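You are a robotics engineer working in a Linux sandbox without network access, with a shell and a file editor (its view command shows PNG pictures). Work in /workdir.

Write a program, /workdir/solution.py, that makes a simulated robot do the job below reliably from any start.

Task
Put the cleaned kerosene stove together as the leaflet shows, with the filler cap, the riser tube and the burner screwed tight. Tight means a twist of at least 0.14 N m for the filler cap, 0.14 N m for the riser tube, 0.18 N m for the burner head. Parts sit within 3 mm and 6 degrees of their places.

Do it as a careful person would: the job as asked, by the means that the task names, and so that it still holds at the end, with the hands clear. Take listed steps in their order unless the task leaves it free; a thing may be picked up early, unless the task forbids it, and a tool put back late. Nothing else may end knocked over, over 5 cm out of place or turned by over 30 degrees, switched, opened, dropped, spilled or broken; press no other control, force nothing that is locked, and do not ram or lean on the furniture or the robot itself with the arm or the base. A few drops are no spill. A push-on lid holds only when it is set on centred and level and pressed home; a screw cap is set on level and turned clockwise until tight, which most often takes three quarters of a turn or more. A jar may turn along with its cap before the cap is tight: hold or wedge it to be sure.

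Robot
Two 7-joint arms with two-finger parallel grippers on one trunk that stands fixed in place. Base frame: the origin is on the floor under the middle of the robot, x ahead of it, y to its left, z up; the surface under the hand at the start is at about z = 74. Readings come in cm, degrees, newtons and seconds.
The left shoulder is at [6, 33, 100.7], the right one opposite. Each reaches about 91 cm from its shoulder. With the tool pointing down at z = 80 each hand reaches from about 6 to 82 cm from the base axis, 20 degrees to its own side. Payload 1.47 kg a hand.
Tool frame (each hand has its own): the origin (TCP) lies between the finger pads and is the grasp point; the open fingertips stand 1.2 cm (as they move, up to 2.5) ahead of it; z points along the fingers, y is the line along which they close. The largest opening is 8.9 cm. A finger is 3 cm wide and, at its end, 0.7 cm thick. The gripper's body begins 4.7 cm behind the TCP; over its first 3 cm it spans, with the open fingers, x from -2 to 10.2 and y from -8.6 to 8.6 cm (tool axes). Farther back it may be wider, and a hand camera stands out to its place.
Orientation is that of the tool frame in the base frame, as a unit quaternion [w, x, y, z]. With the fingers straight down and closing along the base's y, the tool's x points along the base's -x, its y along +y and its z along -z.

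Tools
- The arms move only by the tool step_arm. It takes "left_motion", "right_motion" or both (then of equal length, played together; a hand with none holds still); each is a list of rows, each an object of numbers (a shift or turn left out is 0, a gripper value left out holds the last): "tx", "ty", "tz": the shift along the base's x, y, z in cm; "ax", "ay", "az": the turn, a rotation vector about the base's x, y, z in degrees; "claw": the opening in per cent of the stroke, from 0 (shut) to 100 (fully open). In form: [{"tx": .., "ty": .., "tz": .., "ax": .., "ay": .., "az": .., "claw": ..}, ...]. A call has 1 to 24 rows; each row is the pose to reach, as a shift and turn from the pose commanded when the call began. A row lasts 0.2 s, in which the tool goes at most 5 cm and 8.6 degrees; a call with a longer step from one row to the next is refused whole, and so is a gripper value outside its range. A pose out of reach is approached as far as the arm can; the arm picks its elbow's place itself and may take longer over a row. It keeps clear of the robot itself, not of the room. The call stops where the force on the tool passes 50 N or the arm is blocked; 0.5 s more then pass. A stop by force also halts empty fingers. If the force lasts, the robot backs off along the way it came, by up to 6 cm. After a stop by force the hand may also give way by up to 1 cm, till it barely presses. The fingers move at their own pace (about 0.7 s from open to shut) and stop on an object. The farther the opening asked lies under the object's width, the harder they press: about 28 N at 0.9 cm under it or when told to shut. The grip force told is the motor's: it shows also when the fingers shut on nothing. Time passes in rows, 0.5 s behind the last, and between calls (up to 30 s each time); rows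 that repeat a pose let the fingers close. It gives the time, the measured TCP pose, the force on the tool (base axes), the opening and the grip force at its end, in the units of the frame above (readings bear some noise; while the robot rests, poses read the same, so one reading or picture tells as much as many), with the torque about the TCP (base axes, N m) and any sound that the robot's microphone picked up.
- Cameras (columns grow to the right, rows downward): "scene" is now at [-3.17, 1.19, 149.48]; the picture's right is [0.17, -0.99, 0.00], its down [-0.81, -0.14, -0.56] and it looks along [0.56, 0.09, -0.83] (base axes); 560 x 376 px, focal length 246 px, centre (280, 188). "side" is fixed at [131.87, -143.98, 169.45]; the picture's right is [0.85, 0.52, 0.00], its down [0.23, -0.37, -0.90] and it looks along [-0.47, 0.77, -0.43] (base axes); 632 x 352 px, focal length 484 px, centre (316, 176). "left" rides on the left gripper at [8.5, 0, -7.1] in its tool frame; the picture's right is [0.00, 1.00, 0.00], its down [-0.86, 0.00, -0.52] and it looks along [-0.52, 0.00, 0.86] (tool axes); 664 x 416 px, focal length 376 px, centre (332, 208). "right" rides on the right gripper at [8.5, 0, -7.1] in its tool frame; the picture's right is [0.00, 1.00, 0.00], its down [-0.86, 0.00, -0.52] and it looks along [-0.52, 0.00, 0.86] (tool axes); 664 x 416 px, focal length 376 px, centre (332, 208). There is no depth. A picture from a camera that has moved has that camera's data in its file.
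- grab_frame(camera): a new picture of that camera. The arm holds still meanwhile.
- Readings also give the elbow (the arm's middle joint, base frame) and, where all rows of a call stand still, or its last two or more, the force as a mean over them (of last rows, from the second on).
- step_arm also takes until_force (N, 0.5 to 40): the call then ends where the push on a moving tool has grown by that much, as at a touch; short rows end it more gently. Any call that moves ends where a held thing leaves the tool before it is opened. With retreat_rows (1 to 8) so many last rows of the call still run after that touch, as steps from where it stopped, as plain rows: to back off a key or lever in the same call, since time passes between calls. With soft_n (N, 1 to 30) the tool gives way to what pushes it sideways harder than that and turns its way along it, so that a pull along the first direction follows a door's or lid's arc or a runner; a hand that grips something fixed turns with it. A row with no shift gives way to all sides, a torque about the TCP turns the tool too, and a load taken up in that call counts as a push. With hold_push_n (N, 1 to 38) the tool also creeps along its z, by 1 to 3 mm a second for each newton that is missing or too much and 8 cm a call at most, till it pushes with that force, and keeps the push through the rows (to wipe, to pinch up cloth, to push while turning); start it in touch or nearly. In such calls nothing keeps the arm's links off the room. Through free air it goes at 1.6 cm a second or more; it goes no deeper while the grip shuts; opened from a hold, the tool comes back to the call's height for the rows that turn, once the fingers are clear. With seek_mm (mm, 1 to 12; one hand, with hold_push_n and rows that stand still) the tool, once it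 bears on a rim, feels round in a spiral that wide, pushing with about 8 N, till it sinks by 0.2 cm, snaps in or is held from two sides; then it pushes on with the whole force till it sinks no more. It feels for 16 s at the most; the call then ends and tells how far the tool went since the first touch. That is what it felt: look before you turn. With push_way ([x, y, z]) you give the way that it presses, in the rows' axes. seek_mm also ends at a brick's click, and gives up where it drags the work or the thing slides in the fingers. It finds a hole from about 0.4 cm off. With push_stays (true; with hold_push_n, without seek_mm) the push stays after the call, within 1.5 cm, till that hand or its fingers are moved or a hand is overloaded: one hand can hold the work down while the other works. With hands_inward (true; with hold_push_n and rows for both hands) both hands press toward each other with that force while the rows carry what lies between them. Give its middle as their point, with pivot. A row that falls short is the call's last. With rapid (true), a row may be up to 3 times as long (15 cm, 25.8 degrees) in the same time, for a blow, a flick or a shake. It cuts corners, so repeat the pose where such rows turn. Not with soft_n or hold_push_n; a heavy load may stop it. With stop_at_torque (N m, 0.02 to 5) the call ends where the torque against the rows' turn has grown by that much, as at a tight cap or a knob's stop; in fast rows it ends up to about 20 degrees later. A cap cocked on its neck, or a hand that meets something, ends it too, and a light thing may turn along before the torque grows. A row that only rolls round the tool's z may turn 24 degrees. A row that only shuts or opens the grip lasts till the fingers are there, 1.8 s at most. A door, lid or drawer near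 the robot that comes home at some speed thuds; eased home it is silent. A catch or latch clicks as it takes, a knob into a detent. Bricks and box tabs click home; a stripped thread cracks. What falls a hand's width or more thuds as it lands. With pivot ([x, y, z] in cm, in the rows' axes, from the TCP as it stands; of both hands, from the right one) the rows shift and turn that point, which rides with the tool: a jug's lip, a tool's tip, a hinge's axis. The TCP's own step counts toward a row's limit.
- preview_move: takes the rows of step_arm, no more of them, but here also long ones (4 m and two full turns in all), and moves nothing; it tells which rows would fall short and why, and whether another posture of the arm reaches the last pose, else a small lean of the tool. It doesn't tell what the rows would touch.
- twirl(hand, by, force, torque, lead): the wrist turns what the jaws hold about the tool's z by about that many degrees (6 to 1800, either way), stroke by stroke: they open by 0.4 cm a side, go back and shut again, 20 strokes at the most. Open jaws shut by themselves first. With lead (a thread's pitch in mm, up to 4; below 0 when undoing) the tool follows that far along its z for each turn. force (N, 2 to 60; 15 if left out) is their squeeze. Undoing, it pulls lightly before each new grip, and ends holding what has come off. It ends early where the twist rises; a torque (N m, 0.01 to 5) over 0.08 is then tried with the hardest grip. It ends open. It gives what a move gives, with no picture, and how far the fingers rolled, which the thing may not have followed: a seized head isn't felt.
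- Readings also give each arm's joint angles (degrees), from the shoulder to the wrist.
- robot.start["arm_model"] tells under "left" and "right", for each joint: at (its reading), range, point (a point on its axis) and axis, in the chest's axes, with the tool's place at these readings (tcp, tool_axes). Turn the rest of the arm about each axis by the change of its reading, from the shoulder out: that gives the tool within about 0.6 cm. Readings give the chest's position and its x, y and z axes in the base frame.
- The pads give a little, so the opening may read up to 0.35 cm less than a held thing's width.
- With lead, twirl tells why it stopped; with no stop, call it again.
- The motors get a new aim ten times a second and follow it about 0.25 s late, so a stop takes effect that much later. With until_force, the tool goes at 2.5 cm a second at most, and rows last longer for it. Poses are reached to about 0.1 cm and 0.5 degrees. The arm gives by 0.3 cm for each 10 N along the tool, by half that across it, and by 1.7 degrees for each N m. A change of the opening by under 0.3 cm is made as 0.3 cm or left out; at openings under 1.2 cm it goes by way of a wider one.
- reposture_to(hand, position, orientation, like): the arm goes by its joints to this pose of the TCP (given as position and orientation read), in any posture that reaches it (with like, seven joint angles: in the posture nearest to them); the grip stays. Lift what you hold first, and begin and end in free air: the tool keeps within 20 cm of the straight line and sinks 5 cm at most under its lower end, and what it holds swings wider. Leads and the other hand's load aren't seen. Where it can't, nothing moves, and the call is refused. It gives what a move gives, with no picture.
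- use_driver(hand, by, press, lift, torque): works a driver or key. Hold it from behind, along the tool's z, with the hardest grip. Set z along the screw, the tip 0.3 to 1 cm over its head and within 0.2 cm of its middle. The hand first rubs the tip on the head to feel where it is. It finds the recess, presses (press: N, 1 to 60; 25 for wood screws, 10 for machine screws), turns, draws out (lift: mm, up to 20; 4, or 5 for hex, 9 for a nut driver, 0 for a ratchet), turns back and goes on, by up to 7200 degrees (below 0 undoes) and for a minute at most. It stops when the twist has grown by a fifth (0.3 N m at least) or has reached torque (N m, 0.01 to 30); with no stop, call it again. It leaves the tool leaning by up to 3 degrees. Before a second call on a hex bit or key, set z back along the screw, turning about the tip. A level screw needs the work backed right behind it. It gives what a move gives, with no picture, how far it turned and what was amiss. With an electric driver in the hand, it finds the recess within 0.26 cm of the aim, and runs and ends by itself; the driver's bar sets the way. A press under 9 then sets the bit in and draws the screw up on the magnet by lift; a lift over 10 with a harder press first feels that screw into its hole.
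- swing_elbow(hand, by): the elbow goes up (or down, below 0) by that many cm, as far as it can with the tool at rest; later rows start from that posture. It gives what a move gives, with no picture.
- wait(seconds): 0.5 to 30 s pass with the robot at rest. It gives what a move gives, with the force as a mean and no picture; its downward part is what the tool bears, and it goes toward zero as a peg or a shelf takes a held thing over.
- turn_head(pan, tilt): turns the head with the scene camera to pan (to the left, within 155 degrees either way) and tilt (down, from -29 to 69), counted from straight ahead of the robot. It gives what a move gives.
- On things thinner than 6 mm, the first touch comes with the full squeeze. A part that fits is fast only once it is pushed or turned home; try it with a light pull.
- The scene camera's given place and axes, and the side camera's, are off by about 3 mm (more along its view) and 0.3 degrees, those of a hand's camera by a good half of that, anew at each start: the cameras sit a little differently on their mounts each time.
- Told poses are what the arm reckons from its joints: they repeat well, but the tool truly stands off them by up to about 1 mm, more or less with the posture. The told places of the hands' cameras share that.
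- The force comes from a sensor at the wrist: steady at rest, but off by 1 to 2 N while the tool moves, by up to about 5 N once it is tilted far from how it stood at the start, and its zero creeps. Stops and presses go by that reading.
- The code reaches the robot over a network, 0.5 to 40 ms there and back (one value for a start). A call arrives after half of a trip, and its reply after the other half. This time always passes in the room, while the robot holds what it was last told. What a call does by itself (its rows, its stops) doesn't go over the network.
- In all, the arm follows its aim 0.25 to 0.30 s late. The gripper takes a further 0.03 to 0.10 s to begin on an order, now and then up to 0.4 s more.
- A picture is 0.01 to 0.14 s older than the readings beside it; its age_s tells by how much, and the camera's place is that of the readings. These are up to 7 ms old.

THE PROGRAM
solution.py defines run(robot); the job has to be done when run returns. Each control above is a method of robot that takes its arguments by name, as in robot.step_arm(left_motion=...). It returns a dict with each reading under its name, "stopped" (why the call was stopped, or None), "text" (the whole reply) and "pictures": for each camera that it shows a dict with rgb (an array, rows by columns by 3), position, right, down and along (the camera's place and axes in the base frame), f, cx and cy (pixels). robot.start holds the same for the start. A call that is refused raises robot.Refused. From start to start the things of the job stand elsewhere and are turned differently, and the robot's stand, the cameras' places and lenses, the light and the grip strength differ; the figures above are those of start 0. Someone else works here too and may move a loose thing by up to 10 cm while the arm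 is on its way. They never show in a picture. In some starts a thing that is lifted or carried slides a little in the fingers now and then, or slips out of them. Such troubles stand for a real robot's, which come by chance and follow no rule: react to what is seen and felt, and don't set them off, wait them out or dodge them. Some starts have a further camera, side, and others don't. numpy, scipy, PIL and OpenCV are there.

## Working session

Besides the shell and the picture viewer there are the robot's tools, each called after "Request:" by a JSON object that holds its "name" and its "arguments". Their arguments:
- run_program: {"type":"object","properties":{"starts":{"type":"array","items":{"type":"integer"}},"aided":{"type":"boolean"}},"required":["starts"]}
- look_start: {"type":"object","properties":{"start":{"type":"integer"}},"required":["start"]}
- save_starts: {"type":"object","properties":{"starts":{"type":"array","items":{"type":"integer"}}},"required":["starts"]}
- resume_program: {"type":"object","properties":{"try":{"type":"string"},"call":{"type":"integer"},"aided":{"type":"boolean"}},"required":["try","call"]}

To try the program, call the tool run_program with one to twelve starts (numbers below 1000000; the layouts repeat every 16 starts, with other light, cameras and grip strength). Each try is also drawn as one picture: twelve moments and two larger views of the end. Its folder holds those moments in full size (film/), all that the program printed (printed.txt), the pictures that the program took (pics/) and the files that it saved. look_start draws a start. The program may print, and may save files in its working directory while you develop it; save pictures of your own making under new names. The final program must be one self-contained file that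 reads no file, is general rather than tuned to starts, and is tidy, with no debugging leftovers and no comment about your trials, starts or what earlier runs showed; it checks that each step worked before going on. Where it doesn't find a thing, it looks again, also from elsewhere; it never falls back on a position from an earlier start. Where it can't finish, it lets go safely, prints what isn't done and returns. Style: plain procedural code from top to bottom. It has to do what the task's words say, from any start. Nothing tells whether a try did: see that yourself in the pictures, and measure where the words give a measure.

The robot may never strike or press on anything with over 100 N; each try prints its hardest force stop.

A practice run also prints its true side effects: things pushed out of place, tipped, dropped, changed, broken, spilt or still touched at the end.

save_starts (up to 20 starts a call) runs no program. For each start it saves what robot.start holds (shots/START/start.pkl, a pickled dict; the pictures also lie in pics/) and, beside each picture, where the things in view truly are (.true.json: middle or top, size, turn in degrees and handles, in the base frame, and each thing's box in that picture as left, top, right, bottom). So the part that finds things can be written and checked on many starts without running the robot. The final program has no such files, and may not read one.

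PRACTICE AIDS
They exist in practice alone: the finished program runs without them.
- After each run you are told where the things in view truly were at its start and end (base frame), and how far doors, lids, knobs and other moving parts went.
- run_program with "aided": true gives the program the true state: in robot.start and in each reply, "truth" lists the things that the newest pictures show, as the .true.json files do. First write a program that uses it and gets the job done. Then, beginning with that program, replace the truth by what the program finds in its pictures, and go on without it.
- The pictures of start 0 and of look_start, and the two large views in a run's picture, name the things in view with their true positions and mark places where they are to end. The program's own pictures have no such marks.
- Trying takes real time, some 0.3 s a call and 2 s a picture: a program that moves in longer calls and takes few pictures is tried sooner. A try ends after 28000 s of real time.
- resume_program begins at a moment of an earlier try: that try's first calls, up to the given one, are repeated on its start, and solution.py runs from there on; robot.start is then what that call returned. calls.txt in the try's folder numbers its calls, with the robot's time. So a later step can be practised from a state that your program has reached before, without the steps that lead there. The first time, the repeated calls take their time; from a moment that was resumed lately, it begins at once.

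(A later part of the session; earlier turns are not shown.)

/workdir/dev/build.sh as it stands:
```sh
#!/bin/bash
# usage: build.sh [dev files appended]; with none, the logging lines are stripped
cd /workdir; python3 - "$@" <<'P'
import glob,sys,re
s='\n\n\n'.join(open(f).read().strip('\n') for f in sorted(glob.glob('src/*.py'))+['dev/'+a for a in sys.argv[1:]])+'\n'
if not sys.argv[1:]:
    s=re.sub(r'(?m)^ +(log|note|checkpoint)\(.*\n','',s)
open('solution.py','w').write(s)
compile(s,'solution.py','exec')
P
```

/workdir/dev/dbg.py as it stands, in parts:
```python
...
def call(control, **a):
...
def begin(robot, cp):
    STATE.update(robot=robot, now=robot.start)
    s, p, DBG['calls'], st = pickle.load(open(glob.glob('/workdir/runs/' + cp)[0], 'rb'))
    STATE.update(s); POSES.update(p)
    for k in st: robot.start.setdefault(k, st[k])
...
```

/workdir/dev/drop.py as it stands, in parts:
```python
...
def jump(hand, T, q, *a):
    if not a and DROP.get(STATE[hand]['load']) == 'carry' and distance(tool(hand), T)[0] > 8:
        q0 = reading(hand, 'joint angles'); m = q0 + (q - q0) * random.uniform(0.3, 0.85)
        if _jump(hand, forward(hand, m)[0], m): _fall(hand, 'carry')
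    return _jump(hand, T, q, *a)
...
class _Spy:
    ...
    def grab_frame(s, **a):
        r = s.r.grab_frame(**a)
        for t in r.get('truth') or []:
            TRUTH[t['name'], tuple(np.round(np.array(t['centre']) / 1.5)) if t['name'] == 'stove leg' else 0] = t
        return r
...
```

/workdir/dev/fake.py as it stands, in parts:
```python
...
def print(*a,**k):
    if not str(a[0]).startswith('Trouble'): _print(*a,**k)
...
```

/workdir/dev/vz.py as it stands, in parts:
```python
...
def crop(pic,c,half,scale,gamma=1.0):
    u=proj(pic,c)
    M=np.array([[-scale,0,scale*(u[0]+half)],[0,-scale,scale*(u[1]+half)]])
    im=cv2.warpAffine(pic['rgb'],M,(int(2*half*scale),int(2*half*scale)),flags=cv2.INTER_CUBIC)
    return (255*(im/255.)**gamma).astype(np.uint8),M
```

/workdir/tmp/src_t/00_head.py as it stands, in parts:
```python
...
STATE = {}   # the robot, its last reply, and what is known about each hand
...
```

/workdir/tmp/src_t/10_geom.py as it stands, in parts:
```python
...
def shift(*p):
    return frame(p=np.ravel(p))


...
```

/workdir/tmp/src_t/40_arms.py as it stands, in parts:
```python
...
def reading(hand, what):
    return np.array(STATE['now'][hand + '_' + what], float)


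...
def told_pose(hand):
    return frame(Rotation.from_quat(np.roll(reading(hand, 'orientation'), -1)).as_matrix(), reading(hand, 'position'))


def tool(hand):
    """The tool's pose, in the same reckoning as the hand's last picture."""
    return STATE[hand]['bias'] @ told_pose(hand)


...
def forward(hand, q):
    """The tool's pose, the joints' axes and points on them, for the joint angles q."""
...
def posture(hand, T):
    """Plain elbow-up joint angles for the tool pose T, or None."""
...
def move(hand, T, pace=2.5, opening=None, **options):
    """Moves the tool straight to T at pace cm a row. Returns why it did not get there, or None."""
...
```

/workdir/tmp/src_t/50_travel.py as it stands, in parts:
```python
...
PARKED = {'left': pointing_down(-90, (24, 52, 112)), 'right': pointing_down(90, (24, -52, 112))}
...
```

Request:
{"name": "resume_program", "arguments": {"try": "041_start7", "call": 133}}

```text
start 7: the program ran to its end; ended at 322 s after 3 calls; force stops 0; side effects: none; picture: runs/042_start7/film.png
truly, at the start (base frame, cm): stove tank middle [58.4, 12.7, 79.4], turned 13.0 degrees; spirit cup middle [43.5, -15.0, 75.4], turned -90.0 degrees; flame ring middle [52.0, -7.5, 75.7], turned -90.0 degrees; flame cap middle [50.9, -18.4, 75.9], turned -28.0 degrees; pump plunger middle [59.7, 42.4, 78.4], turned 118.0 degrees; stove leg middle [48.2, 35.6, 84.3], turned -91.0 degrees; stove leg middle [53.7, 35.5, 84.3], turned -91.0 degrees; stove leg middle [59.2, 35.5, 84.3], turned -91.0 degrees; pan ring middle [64.0, -15.0, 76.1], turned -90.0 degrees; filler cap middle [52.1, -25.7, 75.6], turned -5.0 degrees; riser tube middle [47.0, -26.2, 76.1], turned -24.0 degrees; burner head middle [43.5, -6.5, 77.2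], turned -90.0 degrees; leg rack middle [56.7, 37.5, 75.9], turned -91.0 degrees; burner parts board middle [56.5, -15.0, 74.8], turned -90.0 degrees
truly, at the end (base frame, cm): stove tank middle [58.4, 12.7, 79.4], turned 14.0 degrees; spirit cup middle [43.5, -15.0, 75.4], turned -90.0 degrees; flame ring middle [52.0, -7.5, 75.7], turned -90.0 degrees; flame cap middle [50.9, -18.4, 75.9], turned -28.0 degrees; pump plunger middle [51.5, 47.2, 75.9], turned -160.0 degrees; stove leg middle [39.4, 51.3, 84.3], turned -114.0 degrees; stove leg middle [44.5, 49.0, 84.3], turned -114.0 degrees; stove leg middle [49.5, 46.7, 84.3], turned -114.0 degrees; pan ring middle [64.0, -15.0, 76.1], turned -90.0 degrees; filler cap middle [62.8, 16.8, 82.7], turned -177.0 degrees; riser tube middle [47.1, -26.4, 76.2], turned -36.0 degrees; burner head middle [43.5, -6.5, 77.2], turned -90.0 degrees; leg rack middle [48.3, 49.4, 75.9], turned -114.0 degrees
[57.48 14.61 93.43] [ 31.    5.2  -0.8 129.1 -81.2  40.3 -62.2]
['time_s: 321.9', 'left_position: [23.81, 52.03, 111.99]', 'left_orientation: [-0.001, -0.707, 0.707, 0.0]', 'left_force: [-0.3, -0.4, -0.1]', 'left_wrist_torque: [0.06, -0.04, -0.01]', 'left_finger_gap: 3.77', 'left_grasp_force: 0.2', 'left_joint angles: [-42.8, -40.6, -2.5, 126.2, -1.6, 94.5, -134.8]', 'left_elbow: [-5.2, 22.89, 126.41]']
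```

```bash
cd /workdir; ls runs/042_start7/pics runs/042_start7/film; cat runs/042_start7/calls.txt | tail -4;  python3 - <<'P'
from PIL import Image
import glob
fs=sorted(glob.glob('/workdir/runs/042_start7/pics/*scene*.png'))[-2:]+sorted(glob.glob('/workdir/runs/042_start7/film/*.png'))[-4:]
print(fs)
S=Image.new('RGB',(3*480,2*400))
for k,f in enumerate(fs):
    im=Image.open(f); w,h=im.size; S.paste(im.crop((int(.1*w),int(.1*h),int(.6*w),int(.75*h))).resize((480,400),Image.LANCZOS),(k%3*480,k//3*400))
S.save('/workdir/tmp/a.png')
P
```

```text
runs/042_start7/film:
00_0s.png
01_21s.png
02_33s.png
03_93s.png
04_111s.png
05_127s.png
06_160s.png
07_189s.png
08_231s.png
09_277s.png
10_308s.png
11_322s.png

runs/042_start7/pics:
161_scene.json
161_scene.png
163_scene.json
163_scene.png
133 319.3 s step_arm
134 319.3 s grab_frame
135 321.9 s reposture_to
136 321.9 s grab_frame
['/workdir/runs/042_start7/pics/161_scene.png', '/workdir/runs/042_start7/pics/163_scene.png', '/workdir/runs/042_start7/film/08_231s.png', '/workdir/runs/042_start7/film/09_277s.png', '/workdir/runs/042_start7/film/10_308s.png', '/workdir/runs/042_start7/film/11_322s.png']
```

View /workdir/tmp/a.png

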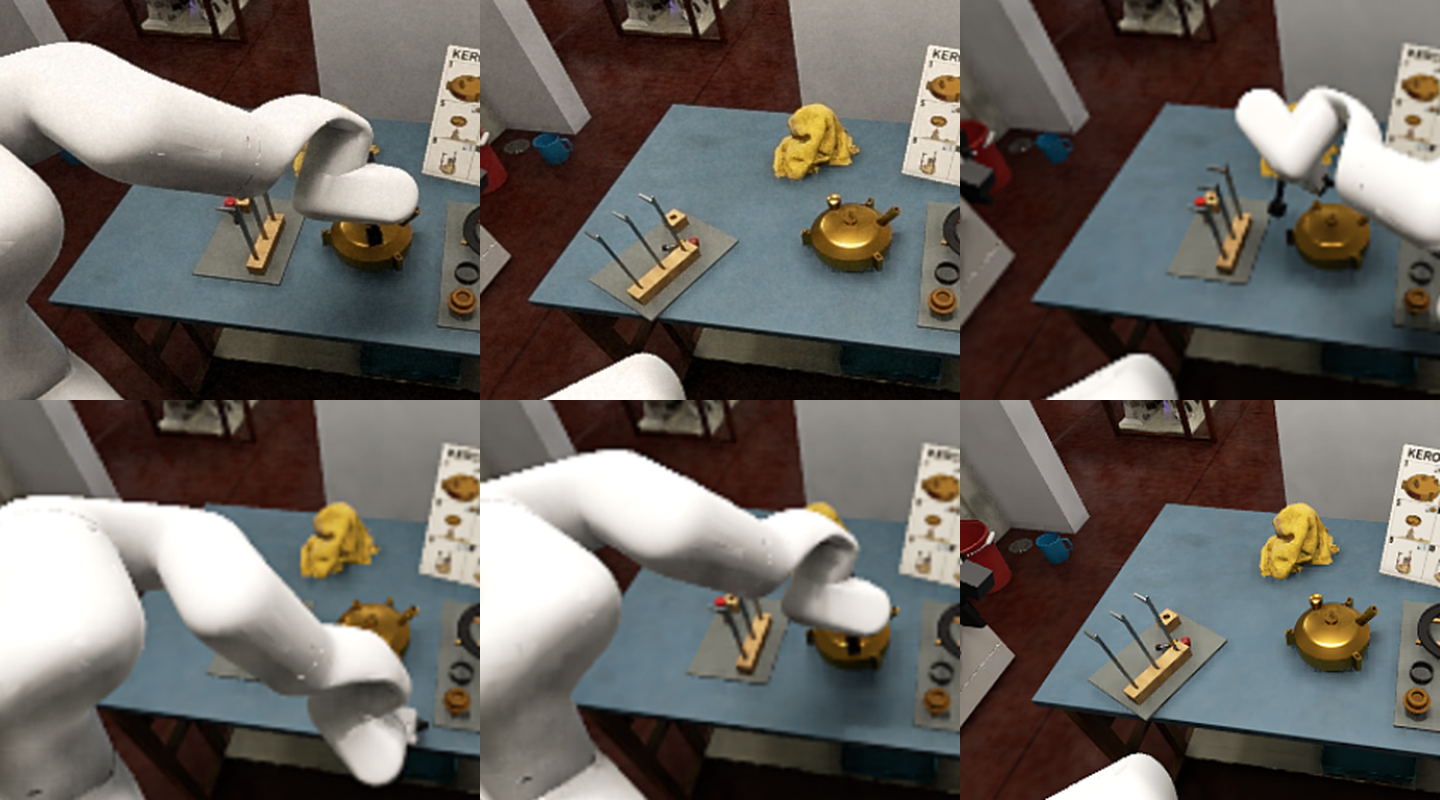

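```bash
cd /workdir; cat > dev/t_rack.py <<'P'
def run(robot):
    begin(robot, '041_start7/cp_put_filler_cap.pkl')
    q0, q1 = reading('left', 'joint angles'), posture('left', PARKED['left'])
    for a in (0.1, 0.15, 0.2, 0.25, 0.3, 0.4, 0.5, 0.7, 1):
        q = q0 + a * (q1 - q0)
        jump('left', forward('left', q)[0], q)
        r = robot.grab_frame(camera='scene')
        print(a, reading('left', 'position'), reading('left', 'force'), [t['centre'] for t in r['truth'] if t['name'] in ('leg rack', 'pump plunger')])
P
dev/build.sh dbg.py t_rack.py
```

```text
(no output)
```

Request:
{"name": "resume_program", "arguments": {"try": "041_start7", "call": 133, "aided": true}}

```text
start 7: the program ran to its end; ended at 331 s after 18 calls; force stops 0; side effects: none; picture: runs/043_start7/film.png
truly, at the start (base frame, cm): stove tank middle [58.4, 12.7, 79.4], turned 13.0 degrees; spirit cup middle [43.5, -15.0, 75.4], turned -90.0 degrees; flame ring middle [52.0, -7.5, 75.7], turned -90.0 degrees; flame cap middle [50.9, -18.4, 75.9], turned -28.0 degrees; pump plunger middle [59.7, 42.4, 78.4], turned 118.0 degrees; stove leg middle [48.2, 35.6, 84.3], turned -91.0 degrees; stove leg middle [53.7, 35.5, 84.3], turned -91.0 degrees; stove leg middle [59.2, 35.5, 84.3], turned -91.0 degrees; pan ring middle [64.0, -15.0, 76.1], turned -90.0 degrees; filler cap middle [52.1, -25.7, 75.6], turned -5.0 degrees; riser tube middle [47.0, -26.2, 76.1], turned -24.0 degrees; burner head middle [43.5, -6.5, 77.2], turned -90.0 degrees; leg rack middle [56.7, 37.5, 75.9], turned -91.0 degrees; burner parts board middle [56.5, -15.0, 74.8], turned -90.0 degrees
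truly, at the end (base frame, cm): stove tank middle [58.4, 12.7, 79.4], turned 14.0 degrees; spirit cup middle [43.5, -15.0, 75.4], turned -90.0 degrees; flame ring middle [52.0, -7.5, 75.7], turned -90.0 degrees; flame cap middle [50.9, -18.4, 75.9], turned -28.0 degrees; pump plunger middle [59.7, 42.4, 78.4], turned 118.0 degrees; stove leg middle [48.2, 35.6, 84.3], turned -91.0 degrees; stove leg middle [53.7, 35.5, 84.3], turned -91.0 degrees; stove leg middle [59.2, 35.5, 84.3], turned -91.0 degrees; pan ring middle [64.0, -15.0, 76.1], turned -90.0 degrees; filler cap middle [62.8, 16.8, 82.7], turned -177.0 degrees; riser tube middle [47.1, -26.4, 76.2], turned -36.0 degrees; burner head middle [43.5, -6.5, 77.2], turned -90.0 degrees
0.1 [58.59 23.88 96.87] [-0.2  0.1 -0.4] [[59.7, 42.4, 78.4], [56.7, 37.5, 75.9]]
0.15 [58.24 28.36 98.51] [-0.5 -0.1 -0.4] [[59.7, 42.4, 78.4], [56.7, 37.5, 75.9]]
0.2 [ 57.5   32.77 100.  ] [-0.3  0.2  0.1] [[59.7, 42.4, 78.4], [56.7, 37.5, 75.9]]
0.25 [ 56.25  36.94 101.27] [-0.3  0.   0.1] [[59.7, 42.4, 78.4], [56.7, 37.5, 75.9]]
0.3 [ 54.54  40.75 102.47] [-0.6  0.4  0.5] [[59.7, 42.4, 78.4], [56.7, 37.5, 75.9]]
0.4 [ 50.08  47.08 104.4 ] [-0.1  0.1  0. ] [[59.7, 42.4, 78.4], [56.7, 37.5, 75.9]]
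0.5 [ 44.86  51.69 105.96] [-0.1  0.4  0.2] [[59.7, 42.4, 78.4], [56.7, 37.5, 75.9]]
0.7 [ 34.35  55.6  108.2 ] [-0.2  0.   0. ] [[59.7, 42.4, 78.4], [56.7, 37.5, 75.9]]
1 [ 23.76  51.88 111.99] [-0.3 -0.2 -0.3] [[59.7, 42.4, 78.4]]
```

```bash
cd /workdir; cat > dev/t_rack.py <<'P'
def run(robot):
    begin(robot, '041_start7/cp_put_filler_cap.pkl')
    A, q0, q1 = told_pose('left'), reading('left', 'joint angles'), posture('left', PARKED['left'])
    STATE['left']['sent'] = A; A = tool('left')
    for up in (12, 8, 5, 3, 1.5, 0):
        move('left', shift(0, 0, up) @ A); t = STATE['now']['time_s']
        jump('left', PARKED['left'], q1); t = STATE['now']['time_s'] - t
        r = robot.grab_frame(camera='scene')
        c = [t['centre'] for t in r['truth'] if t['name'] == 'stove leg']
        print(up, round(t, 1), c)
        if abs(c[0][1] - 35.5) > 0.5: break
        P = shift(0, 0, 14) @ A
        jump('left', P, posture('left', P))
P
dev/build.sh dbg.py t_rack.py
```

```text
(no output)
```

Request:
{"name": "resume_program", "arguments": {"try": "041_start7", "call": 133, "aided": true}}

```text
start 7: the program ran to its end; ended at 364 s after 24 calls; force stops 0; side effects: none; picture: runs/044_start7/film.png
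truly, at the start (base frame, cm): stove tank middle [58.4, 12.7, 79.4], turned 13.0 degrees; spirit cup middle [43.5, -15.0, 75.4], turned -90.0 degrees; flame ring middle [52.0, -7.5, 75.7], turned -90.0 degrees; flame cap middle [50.9, -18.4, 75.9], turned -28.0 degrees; pump plunger middle [59.7, 42.4, 78.4], turned 118.0 degrees; stove leg middle [48.2, 35.6, 84.3], turned -91.0 degrees; stove leg middle [53.7, 35.5, 84.3], turned -91.0 degrees; stove leg middle [59.2, 35.5, 84.3], turned -91.0 degrees; pan ring middle [64.0, -15.0, 76.1], turned -90.0 degrees; filler cap middle [52.1, -25.7, 75.6], turned -5.0 degrees; riser tube middle [47.0, -26.2, 76.1], turned -24.0 degrees; burner head middle [43.5, -6.5, 77.2], turned -90.0 degrees; leg rack middle [56.7, 37.5, 75.9], turned -91.0 degrees; burner parts board middle [56.5, -15.0, 74.8], turned -90.0 degrees
truly, at the end (base frame, cm): stove tank middle [58.4, 12.7, 79.4], turned 14.0 degrees; spirit cup middle [43.5, -15.0, 75.4], turned -90.0 degrees; flame ring middle [52.0, -7.5, 75.7], turned -90.0 degrees; flame cap middle [50.9, -18.4, 75.9], turned -28.0 degrees; pump plunger middle [59.7, 42.4, 78.4], turned 118.0 degrees; stove leg middle [48.2, 35.6, 84.3], turned -91.0 degrees; stove leg middle [53.7, 35.5, 84.3], turned -91.0 degrees; stove leg middle [59.2, 35.5, 84.3], turned -91.0 degrees; pan ring middle [64.0, -15.0, 76.1], turned -90.0 degrees; filler cap middle [62.8, 16.8, 82.7], turned -177.0 degrees; riser tube middle [47.1, -26.4, 76.2], turned -36.0 degrees; burner head middle [43.5, -6.5, 77.2], turned -90.0 degrees; leg rack middle [56.7, 37.5, 75.9], turned -91.0 degrees; yellow school t-shirt middle [87.9, 27.0, 77.5], its own corners (two of the hem, then the upper outer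 ends) [[79.8, 27.5, 74.2], [87.4, 29.3, 74.1], [89.5, 17.2, 74.1], [81.8, 34.3, 74.3]], the middle of its top edge [97.1, 21.7, 74.2], 17% lying open; burner parts board middle [56.5, -15.0, 74.8], turned -90.0 degrees
12 2.2 [[48.2, 35.6, 84.3], [53.7, 35.5, 84.3], [59.2, 35.5, 84.3]]
8 2.4 [[48.2, 35.6, 84.3], [53.7, 35.5, 84.3], [59.2, 35.5, 84.3]]
5 2.4 [[48.2, 35.6, 84.3], [53.7, 35.5, 84.3], [59.2, 35.5, 84.3]]
3 2.7 [[48.2, 35.6, 84.3], [53.7, 35.5, 84.3], [59.2, 35.5, 84.3]]
1.5 2.3 [[48.2, 35.6, 84.3], [53.7, 35.5, 84.3], [59.2, 35.5, 84.3]]
0 2.6 [[48.2, 35.6, 84.3], [53.7, 35.5, 84.3], [59.2, 35.5, 84.3]]
```

```bash
cd /workdir; cat > dev/t_rack.py <<'P'
def run(robot):
    begin(robot, '041_start7/cp_put_filler_cap.pkl')
    call('wait', seconds=3)
    r = robot.grab_frame(camera='scene'); print([t['centre'] for t in r['truth'] if t['name'] == 'stove leg'])
    t = STATE['now']['time_s']
    jump('left', PARKED['left'], posture('left', PARKED['left']))
    r = robot.grab_frame(camera='scene')
    print(STATE['now']['time_s'] - t, reading('left', 'joint angles'), [t['centre'] for t in r['truth'] if t['name'] == 'stove leg'])
P
dev/build.sh dbg.py t_rack.py
```

```text
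(no output)
```

Request:
{"name": "resume_program", "arguments": {"try": "041_start7", "call": 133, "aided": true}}

```text
start 7: the program ran to its end; ended at 325 s after 4 calls; force stops 0; side effects: none; picture: runs/045_start7/film.png
truly, at the start (base frame, cm): stove tank middle [58.4, 12.7, 79.4], turned 13.0 degrees; spirit cup middle [43.5, -15.0, 75.4], turned -90.0 degrees; flame ring middle [52.0, -7.5, 75.7], turned -90.0 degrees; flame cap middle [50.9, -18.4, 75.9], turned -28.0 degrees; pump plunger middle [59.7, 42.4, 78.4], turned 118.0 degrees; stove leg middle [48.2, 35.6, 84.3], turned -91.0 degrees; stove leg middle [53.7, 35.5, 84.3], turned -91.0 degrees; stove leg middle [59.2, 35.5, 84.3], turned -91.0 degrees; pan ring middle [64.0, -15.0, 76.1], turned -90.0 degrees; filler cap middle [52.1, -25.7, 75.6], turned -5.0 degrees; riser tube middle [47.0, -26.2, 76.1], turned -24.0 degrees; burner head middle [43.5, -6.5, 77.2], turned -90.0 degrees; leg rack middle [56.7, 37.5, 75.9], turned -91.0 degrees; burner parts board middle [56.5, -15.0, 74.8], turned -90.0 degrees
truly, at the end (base frame, cm): stove tank middle [58.4, 12.7, 79.4], turned 14.0 degrees; spirit cup middle [43.5, -15.0, 75.4], turned -90.0 degrees; flame ring middle [52.0, -7.5, 75.7], turned -90.0 degrees; flame cap middle [50.9, -18.4, 75.9], turned -28.0 degrees; pump plunger middle [59.7, 42.4, 78.4], turned 118.0 degrees; stove leg middle [48.2, 35.6, 84.3], turned -91.0 degrees; stove leg middle [53.7, 35.5, 84.3], turned -91.0 degrees; stove leg middle [59.2, 35.5, 84.3], turned -91.0 degrees; pan ring middle [64.0, -15.0, 76.1], turned -90.0 degrees; filler cap middle [62.8, 16.8, 82.7], turned -177.0 degrees; riser tube middle [47.1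, -26.4, 76.2], turned -36.0 degrees; burner head middle [43.5, -6.5, 77.2], turned -90.0 degrees
[[48.2, 35.6, 84.3], [53.7, 35.5, 84.3], [59.2, 35.5, 84.3]]
2.599999999999966 [ -42.6  -40.8   -2.5  126.4   -1.7   94.3 -134.6] [[48.2, 35.6, 84.3], [53.7, 35.5, 84.3], [59.2, 35.5, 84.3]]
```

```bash
cd /workdir && ls src && wc -l src/*.py && cat src/00_head.py src/10_geom.py src/20_shapes.py
```

```text
00_head.py
10_geom.py
20_shapes.py
30_fit.py
35_search.py
40_arms.py
45_camera.py
50_travel.py
55_survey.py
57_fallen.py
60_grasp.py
65_nudge.py
70_mount.py
80_run.py
    19 src/00_head.py
   104 src/10_geom.py
   109 src/20_shapes.py
   142 src/30_fit.py
   251 src/35_search.py
   158 src/40_arms.py
    43 src/45_camera.py
   259 src/50_travel.py
   232 src/55_survey.py
   175 src/57_fallen.py
   364 src/60_grasp.py
    57 src/65_nudge.py
   256 src/70_mount.py
    71 src/80_run.py
  2240 total
"""Puts the kerosene stove together in the order of its leaflet.

The hand cameras are calibrated on the fingers. Every part is found by fitting
its shape to the edges in their pictures: before it is taken, in the fingers,
and again where it has been put.
"""
from collections import Counter
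from itertools import cycle, islice

import cv2
import numpy as np
from scipy import ndimage
from scipy.sparse.csgraph import dijkstra
from scipy.spatial import Delaunay, cKDTree
from scipy.spatial.transform import Rotation


STATE = {}   # the robot, its last reply, and what is known about each hand
POSES = {}   # where each thing was last seen
# ------------------------------------------------------------------ geometry
# Lengths are in cm and angles in degrees. A pose is a 4 x 4 matrix.

X, Y, Z = np.eye(3)


def unit(v):
    return np.asarray(v, float) / max(np.linalg.norm(v), 1e-12)


def rot(axis, degrees):
    return cv2.Rodrigues(unit(axis) * np.radians(degrees))[0]


def rotvec(R):
    return np.degrees(Rotation.from_matrix(R).as_rotvec())


def frame(R=np.eye(3), p=(0, 0, 0)):
    T = np.eye(4)
    T[:3, :3], T[:3, 3] = R, p
    return T


def shift(*p):
    return frame(p=np.ravel(p))


def turn(axis, degrees):
    return frame(rot(axis, degrees))


def apply(T, points):
    return np.asarray(points, float) @ T[:3, :3].T + T[:3, 3]


def angle(a, b):
    return np.degrees(np.arccos(np.clip(unit(a) @ unit(b), -1, 1)))


def heading(v):
    return np.degrees(np.arctan2(v[1], v[0]))


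def swing(a, b):
    """The shortest rotation that takes direction a to direction b."""
    axis = np.cross(a, b)
    if np.linalg.norm(axis) < 1e-9:
        axis = np.cross(a, [0.6, 0.8, 0.01])
    return rot(axis, angle(a, b))


def lathe(profile, T=np.eye(4), n=36):
    """A solid of revolution about z from a closed, anticlockwise (r, z) outline."""
    r, z = np.array(profile, float).T
    a = 2 * np.pi * np.arange(n) / n
    V = np.stack([np.outer(r, np.cos(a)), np.outer(r, np.sin(a)), np.outer(z, np.ones(n))], -1)
    F = []
    for i in range(len(r)):
        j = (i + 1) % len(r)
        for k in range(n):
            m = (k + 1) % n
            if r[i] > 0:
                F.append((i * n + k, i * n + m, j * n + m * (r[j] > 0)))
            if r[j] > 0:
                F.append((i * n + k * (r[i] > 0), j * n + m, j * n + k))
    return apply(T, V.reshape(-1, 3)), np.array(F)


def prism(corners, y0, y1, T=np.eye(4)):
    """A convex, anticlockwise (x, z) outline, drawn out from y0 to y1."""
    n = len(corners)
    V = [(x, y, z) for y in sorted((y0, y1)) for x, z in corners]
    F = [f for i in range(1, n - 1) for f in ((0, i, i + 1), (n, n + i + 1, n + i))]
    F += [f for i in range(n) for j in [(i + 1) % n] for f in ((i, n + i, n + j), (i, n + j, j))]
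    return apply(T, V), np.array(F)


def box(x0, x1, y0, y1, z0, z1, T=np.eye(4)):
    return prism([(x0, z0), (x1, z0), (x1, z1), (x0, z1)], y0, y1, T)


def mesh(*solids):
    """Joins solids and lists their edges, each with the two faces that meet there."""
    starts = np.cumsum([0] + [len(v) for v, _ in solids])
    V = np.vstack([v for v, _ in solids])
    F = np.vstack([f + s for (_, f), s in zip(solids, starts)])
    N = np.cross(V[F[:, 1]] - V[F[:, 0]], V[F[:, 2]] - V[F[:, 0]])
    N /= np.linalg.norm(N, axis=1)[:, None] + 1e-12
    owner = {(f[i], f[(i + 1) % 3]): k for k, f in enumerate(F.tolist()) for i in range(3)}
    E = np.array([(i, j, k, owner[j, i]) for (i, j), k in owner.items() if i < j])
    bend = (N[E[:, 2]] * N[E[:, 3]]).sum(1)
    keep = bend < 0.99999
    return {'V': V, 'F': F, 'N': N, 'E': E[keep], 'sharp': bend[keep] < 0.8}


def surface(shape, spacing):
    """Points all over a mesh, about spacing apart."""
    corners = shape['V'][shape['F']]
    area = np.linalg.norm(np.cross(corners[:, 1] - corners[:, 0], corners[:, 2] - corners[:, 0]), axis=1)
    chance = np.random.default_rng(0)
    faces = chance.choice(len(area), int(4 * area.sum() / spacing ** 2), p=area / area.sum())
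    points = np.r_[shape['V'], (chance.dirichlet([1, 1, 1], len(faces))[:, None] @ corners[faces])[:, 0]]
    return points[np.unique(np.round(points / spacing), axis=0, return_index=True)[1]]
# -------------------------------------------------------------------- shapes
# A part's origin is the middle of its foot and its z points up as it is mounted.

TABLE = 74.0
PLATE = 0.8
LEGS = ('first leg', 'second leg', 'third leg')

PROFILES = {
    'filler cap': [(0.69, 0), (1.42, 0), (1.42, 1.4), (0.9, 1.52), (0, 1.6), (0, 1.3), (0.69, 1.3)],
    'pump plunger': [(0, 0), (0.69, 0), (0.69, 0.85), (0.27, 0.85), (0.27, 2.57), (0.4, 2.57), (0.68, 2.97),
                     (0.68, 3.96), (1.13, 3.96), (1.13, 4.57), (0.27, 4.57), (0.27, 5.57), (0.78, 5.57),
                     (1.19, 5.87), (1.19, 7.0), (0.76, 7.27), (0, 7.28)],
    'riser tube': [(0.55, 0), (1.32, 0), (1.32, 1.8), (0.68, 2.2), (0.68, 3.0), (1.07, 3.19), (1.07, 3.4),
                   (0.37, 3.4), (0.37, 4.54), (0.27, 4.69), (0, 4.69), (0, 1.2), (0.55, 1.2)],
    'spirit cup': [(0.45, 0), (2.69, 0), (2.69, 1.2), (2.5, 1.2), (2.5, 0.16), (0.45, 0.16)],
    'burner head': [(0.4, 0), (1.29, 0), (1.29, 0.4), (0.9, 0.72), (0.9, 1.35), (1.7, 2.1), (1.7, 3.2), (2.68, 3.2),
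                    (2.68, 3.5), (2.09, 3.5), (2.09, 4.68), (1.89, 4.9), (1.25, 4.9), (1.12, 4.75), (1.12, 3.65),
                    (0, 3.65), (0, 1.0), (0.4, 1.0)],
    'flame ring': [(2.2, 0), (2.49, 0), (2.49, 1.8), (2.2, 1.8)],
    'flame cap': [(0, 0), (1.0, 0), (1.0, 0.7), (1.48, 0.7), (1.69, 1.0), (1.18, 1.23), (1.18, 2.07), (0.94, 2.23),
                  (0, 2.31)],
    'pan ring': [(6.19, 0), (8.89, 0), (8.89, 0.98), (8.39, 0.98), (8.29, 0.72), (6.8, 0.72), (6.7, 0.98), (6.19, 0.98)],
    'tank body': [(0, 0), (7.4, 0), (7.4, 0.6), (8.36, 1.08), (8.36, 4.19), (7.7, 5.08), (5.6, 6.6), (2.8, 7.45), (0, 7.7)],
}

# Places in the tank's frame, whose x points the way of the pump tube.
FILLER_NECK = turn(Z, 120) @ shift(6.0, 0, 7.3)
CENTRE_NECK = shift(0, 0, 8.3)
PUMP_MOUTH = shift(9.2, 0, 9.92) @ turn(Y, 40)
SOCKETS = [turn(Z, a) @ shift(9.3, 0, 5.05) @ turn(Z, 180) for a in (60, 180, 300)]
RACK_SLOTS = [shift(0, y, PLATE) @ turn(Y, 1.4) for y in (-5.5, 0, 5.5)]


def neck(radius, T):
    return lathe([(0, -1.6), (radius, -1.6), (radius, 0), (0.49, 0), (0.49, 0.86), (0.39, 1.0), (0, 1.0)], T, 24)


def socket(T):
    outer = [(-0.83, -0.6), (1.0, -0.6), (1.0, 0.6), (-0.83, 0.6)]
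    inner = [(-0.53, -0.28), (0.53, -0.28), (0.53, 0.28), (-0.53, 0.28)]
    V = [(x, y, z) for ring, z in ((outer, -3.97), (outer, 0), (inner, 0), (inner, -3.97)) for x, y in ring]
    F = []
    for a in range(4):
        for k in range(4):
            b, m = (a + 1) % 4, (k + 1) % 4
            F += [(4 * a + k, 4 * a + m, 4 * b + m), (4 * a + k, 4 * b + m, 4 * b + k)]
    return apply(T, V), np.array(F)


def leg_solids():
    """The bar, the arm that bears the pan ring (along x) and the horn above it."""
    return [prism(points, -0.24, 0.24) for points in (
        [(-0.3, 0), (0.3, 0), (0.49, 0.6), (0.49, 17.67), (-0.49, 17.67), (-0.49, 0.6)],
        [(0.49, 16.5), (3.99, 17.2), (3.99, 17.67), (0.49, 17.67)],
        [(-0.49, 17.67), (0.1, 17.67), (0.1, 18.2), (-0.32, 19.08), (-0.49, 19.08)])]


SOLIDS = {name: [lathe(profile, n=30 if np.max(profile) < 8 else 66)] for name, profile in PROFILES.items()}
SOLIDS['tank fittings'] = [neck(1.31, CENTRE_NECK), neck(1.21, FILLER_NECK), *map(socket, SOCKETS),
                           lathe([(0, -5), (1.07, -5), (1.07, 0), (0.8, 0), (0.8, -4), (0, -4)], PUMP_MOUTH, 24)]
SOLIDS['tank'] = SOLIDS['tank body'] + SOLIDS['tank fittings']
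SOLIDS['leg'] = leg_solids()
SOLIDS['filler hole'] = [lathe([(0, 0), (0.69, 0), (0, 0.02)])]
SOLIDS['rack blocks'] = [box(-1.59, 1.59, -7.48, 7.48, PLATE, 3.8), box(7.2, 10.8, -12.8, -9.2, PLATE, 3.8)]
SOLIDS['rack'] = SOLIDS['rack blocks'] + [box(-4.95, 12.95, -14.95, 8.95, 0, PLATE)]
SOLIDS['board'] = [box(-17, 17, -12.5, 12.5, 0, PLATE), box(3.5, 4.5, -9, 9, PLATE, 1.6), box(10.5, 11.5, -7, 7, PLATE, 1.6)]
SHAPES = {name: mesh(*solids) for name, solids in SOLIDS.items()}
POINTS = {name: surface(shape, 0.35 if np.ptp(shape['V']) < 10 or name == 'leg' else 0.6) for name, shape in SHAPES.items()}
PLATES = {'board': ((-17, -12.5), (17, 12.5)), 'rack': ((-4.95, -14.95), (12.95, 8.95))}


def kind(name):
    return 'leg' if name in LEGS else name


def fingertip(opening):
    """How far the fingertips stand ahead of the TCP; the linkage swings them on an arc."""
    return np.sqrt(5.5 ** 2 - (opening / 2 - 0.95) ** 2) - 3.0


def rounded(half, z0, z1):
    c = 0.21
    return [(-half, z0), (half, z0), (half, z1 - c), (half - c, z1), (c - half, z1), (-half, z1 - c)]


def finger_shape(opening):
    tip, y, solids = fingertip(opening), opening / 2, []
    for s in (-1, 1):
        solids += [prism(rounded(1.47, tip - 3.8, tip - 0.128), s * y, s * (y + 0.204)),
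                   prism(rounded(1.544, tip - 3.9, tip), s * (y + 0.205), s * (y + 0.696)),
                   box(-0.733, 0.733, s * (y + 0.697), s * (y + 1.396), tip - 3.9, tip - 1.112)]
    return mesh(*solids)


def knuckle_shape(opening):
    tip, y = fingertip(opening), opening / 2
    return mesh(*[box(-1.6, 1.6, s * (y + 0.3), s * (y + 3.2), tip - 7, tip - 3.5) for s in (-1, 1)])


def hand_boxes(opening):
    """Boxes (low corner, high corner) in the tool frame that hold the hand; the first two are the fingertips."""
    tip, y = fingertip(opening), opening / 2
    pairs = [((-1.55, y, tip - 4), (1.55, y + 0.7, tip)), ((-0.8, y, tip - 4), (0.8, y + 1.4, tip - 1.1)),
             ((-1.6, y, tip - 6), (1.6, y + 2.7, tip - 3.1))]
    boxes = [b for lo, hi in pairs for b in ((lo, hi), ((lo[0], -hi[1], lo[2]), (hi[0], -lo[1], hi[2])))]
    wide = max(y + 4.2, 5.6)
    return np.array(boxes + [((-2, -wide, -11), (2, wide, -4.7)), ((-3.9, -4.5, -16), (3.9, 4.5, -7.7)),
                             ((0, -2.6, -11), (10.3, 2.6, -5.6)), ((-4.8, -4.8, -28), (4.8, 4.8, -15))])
```

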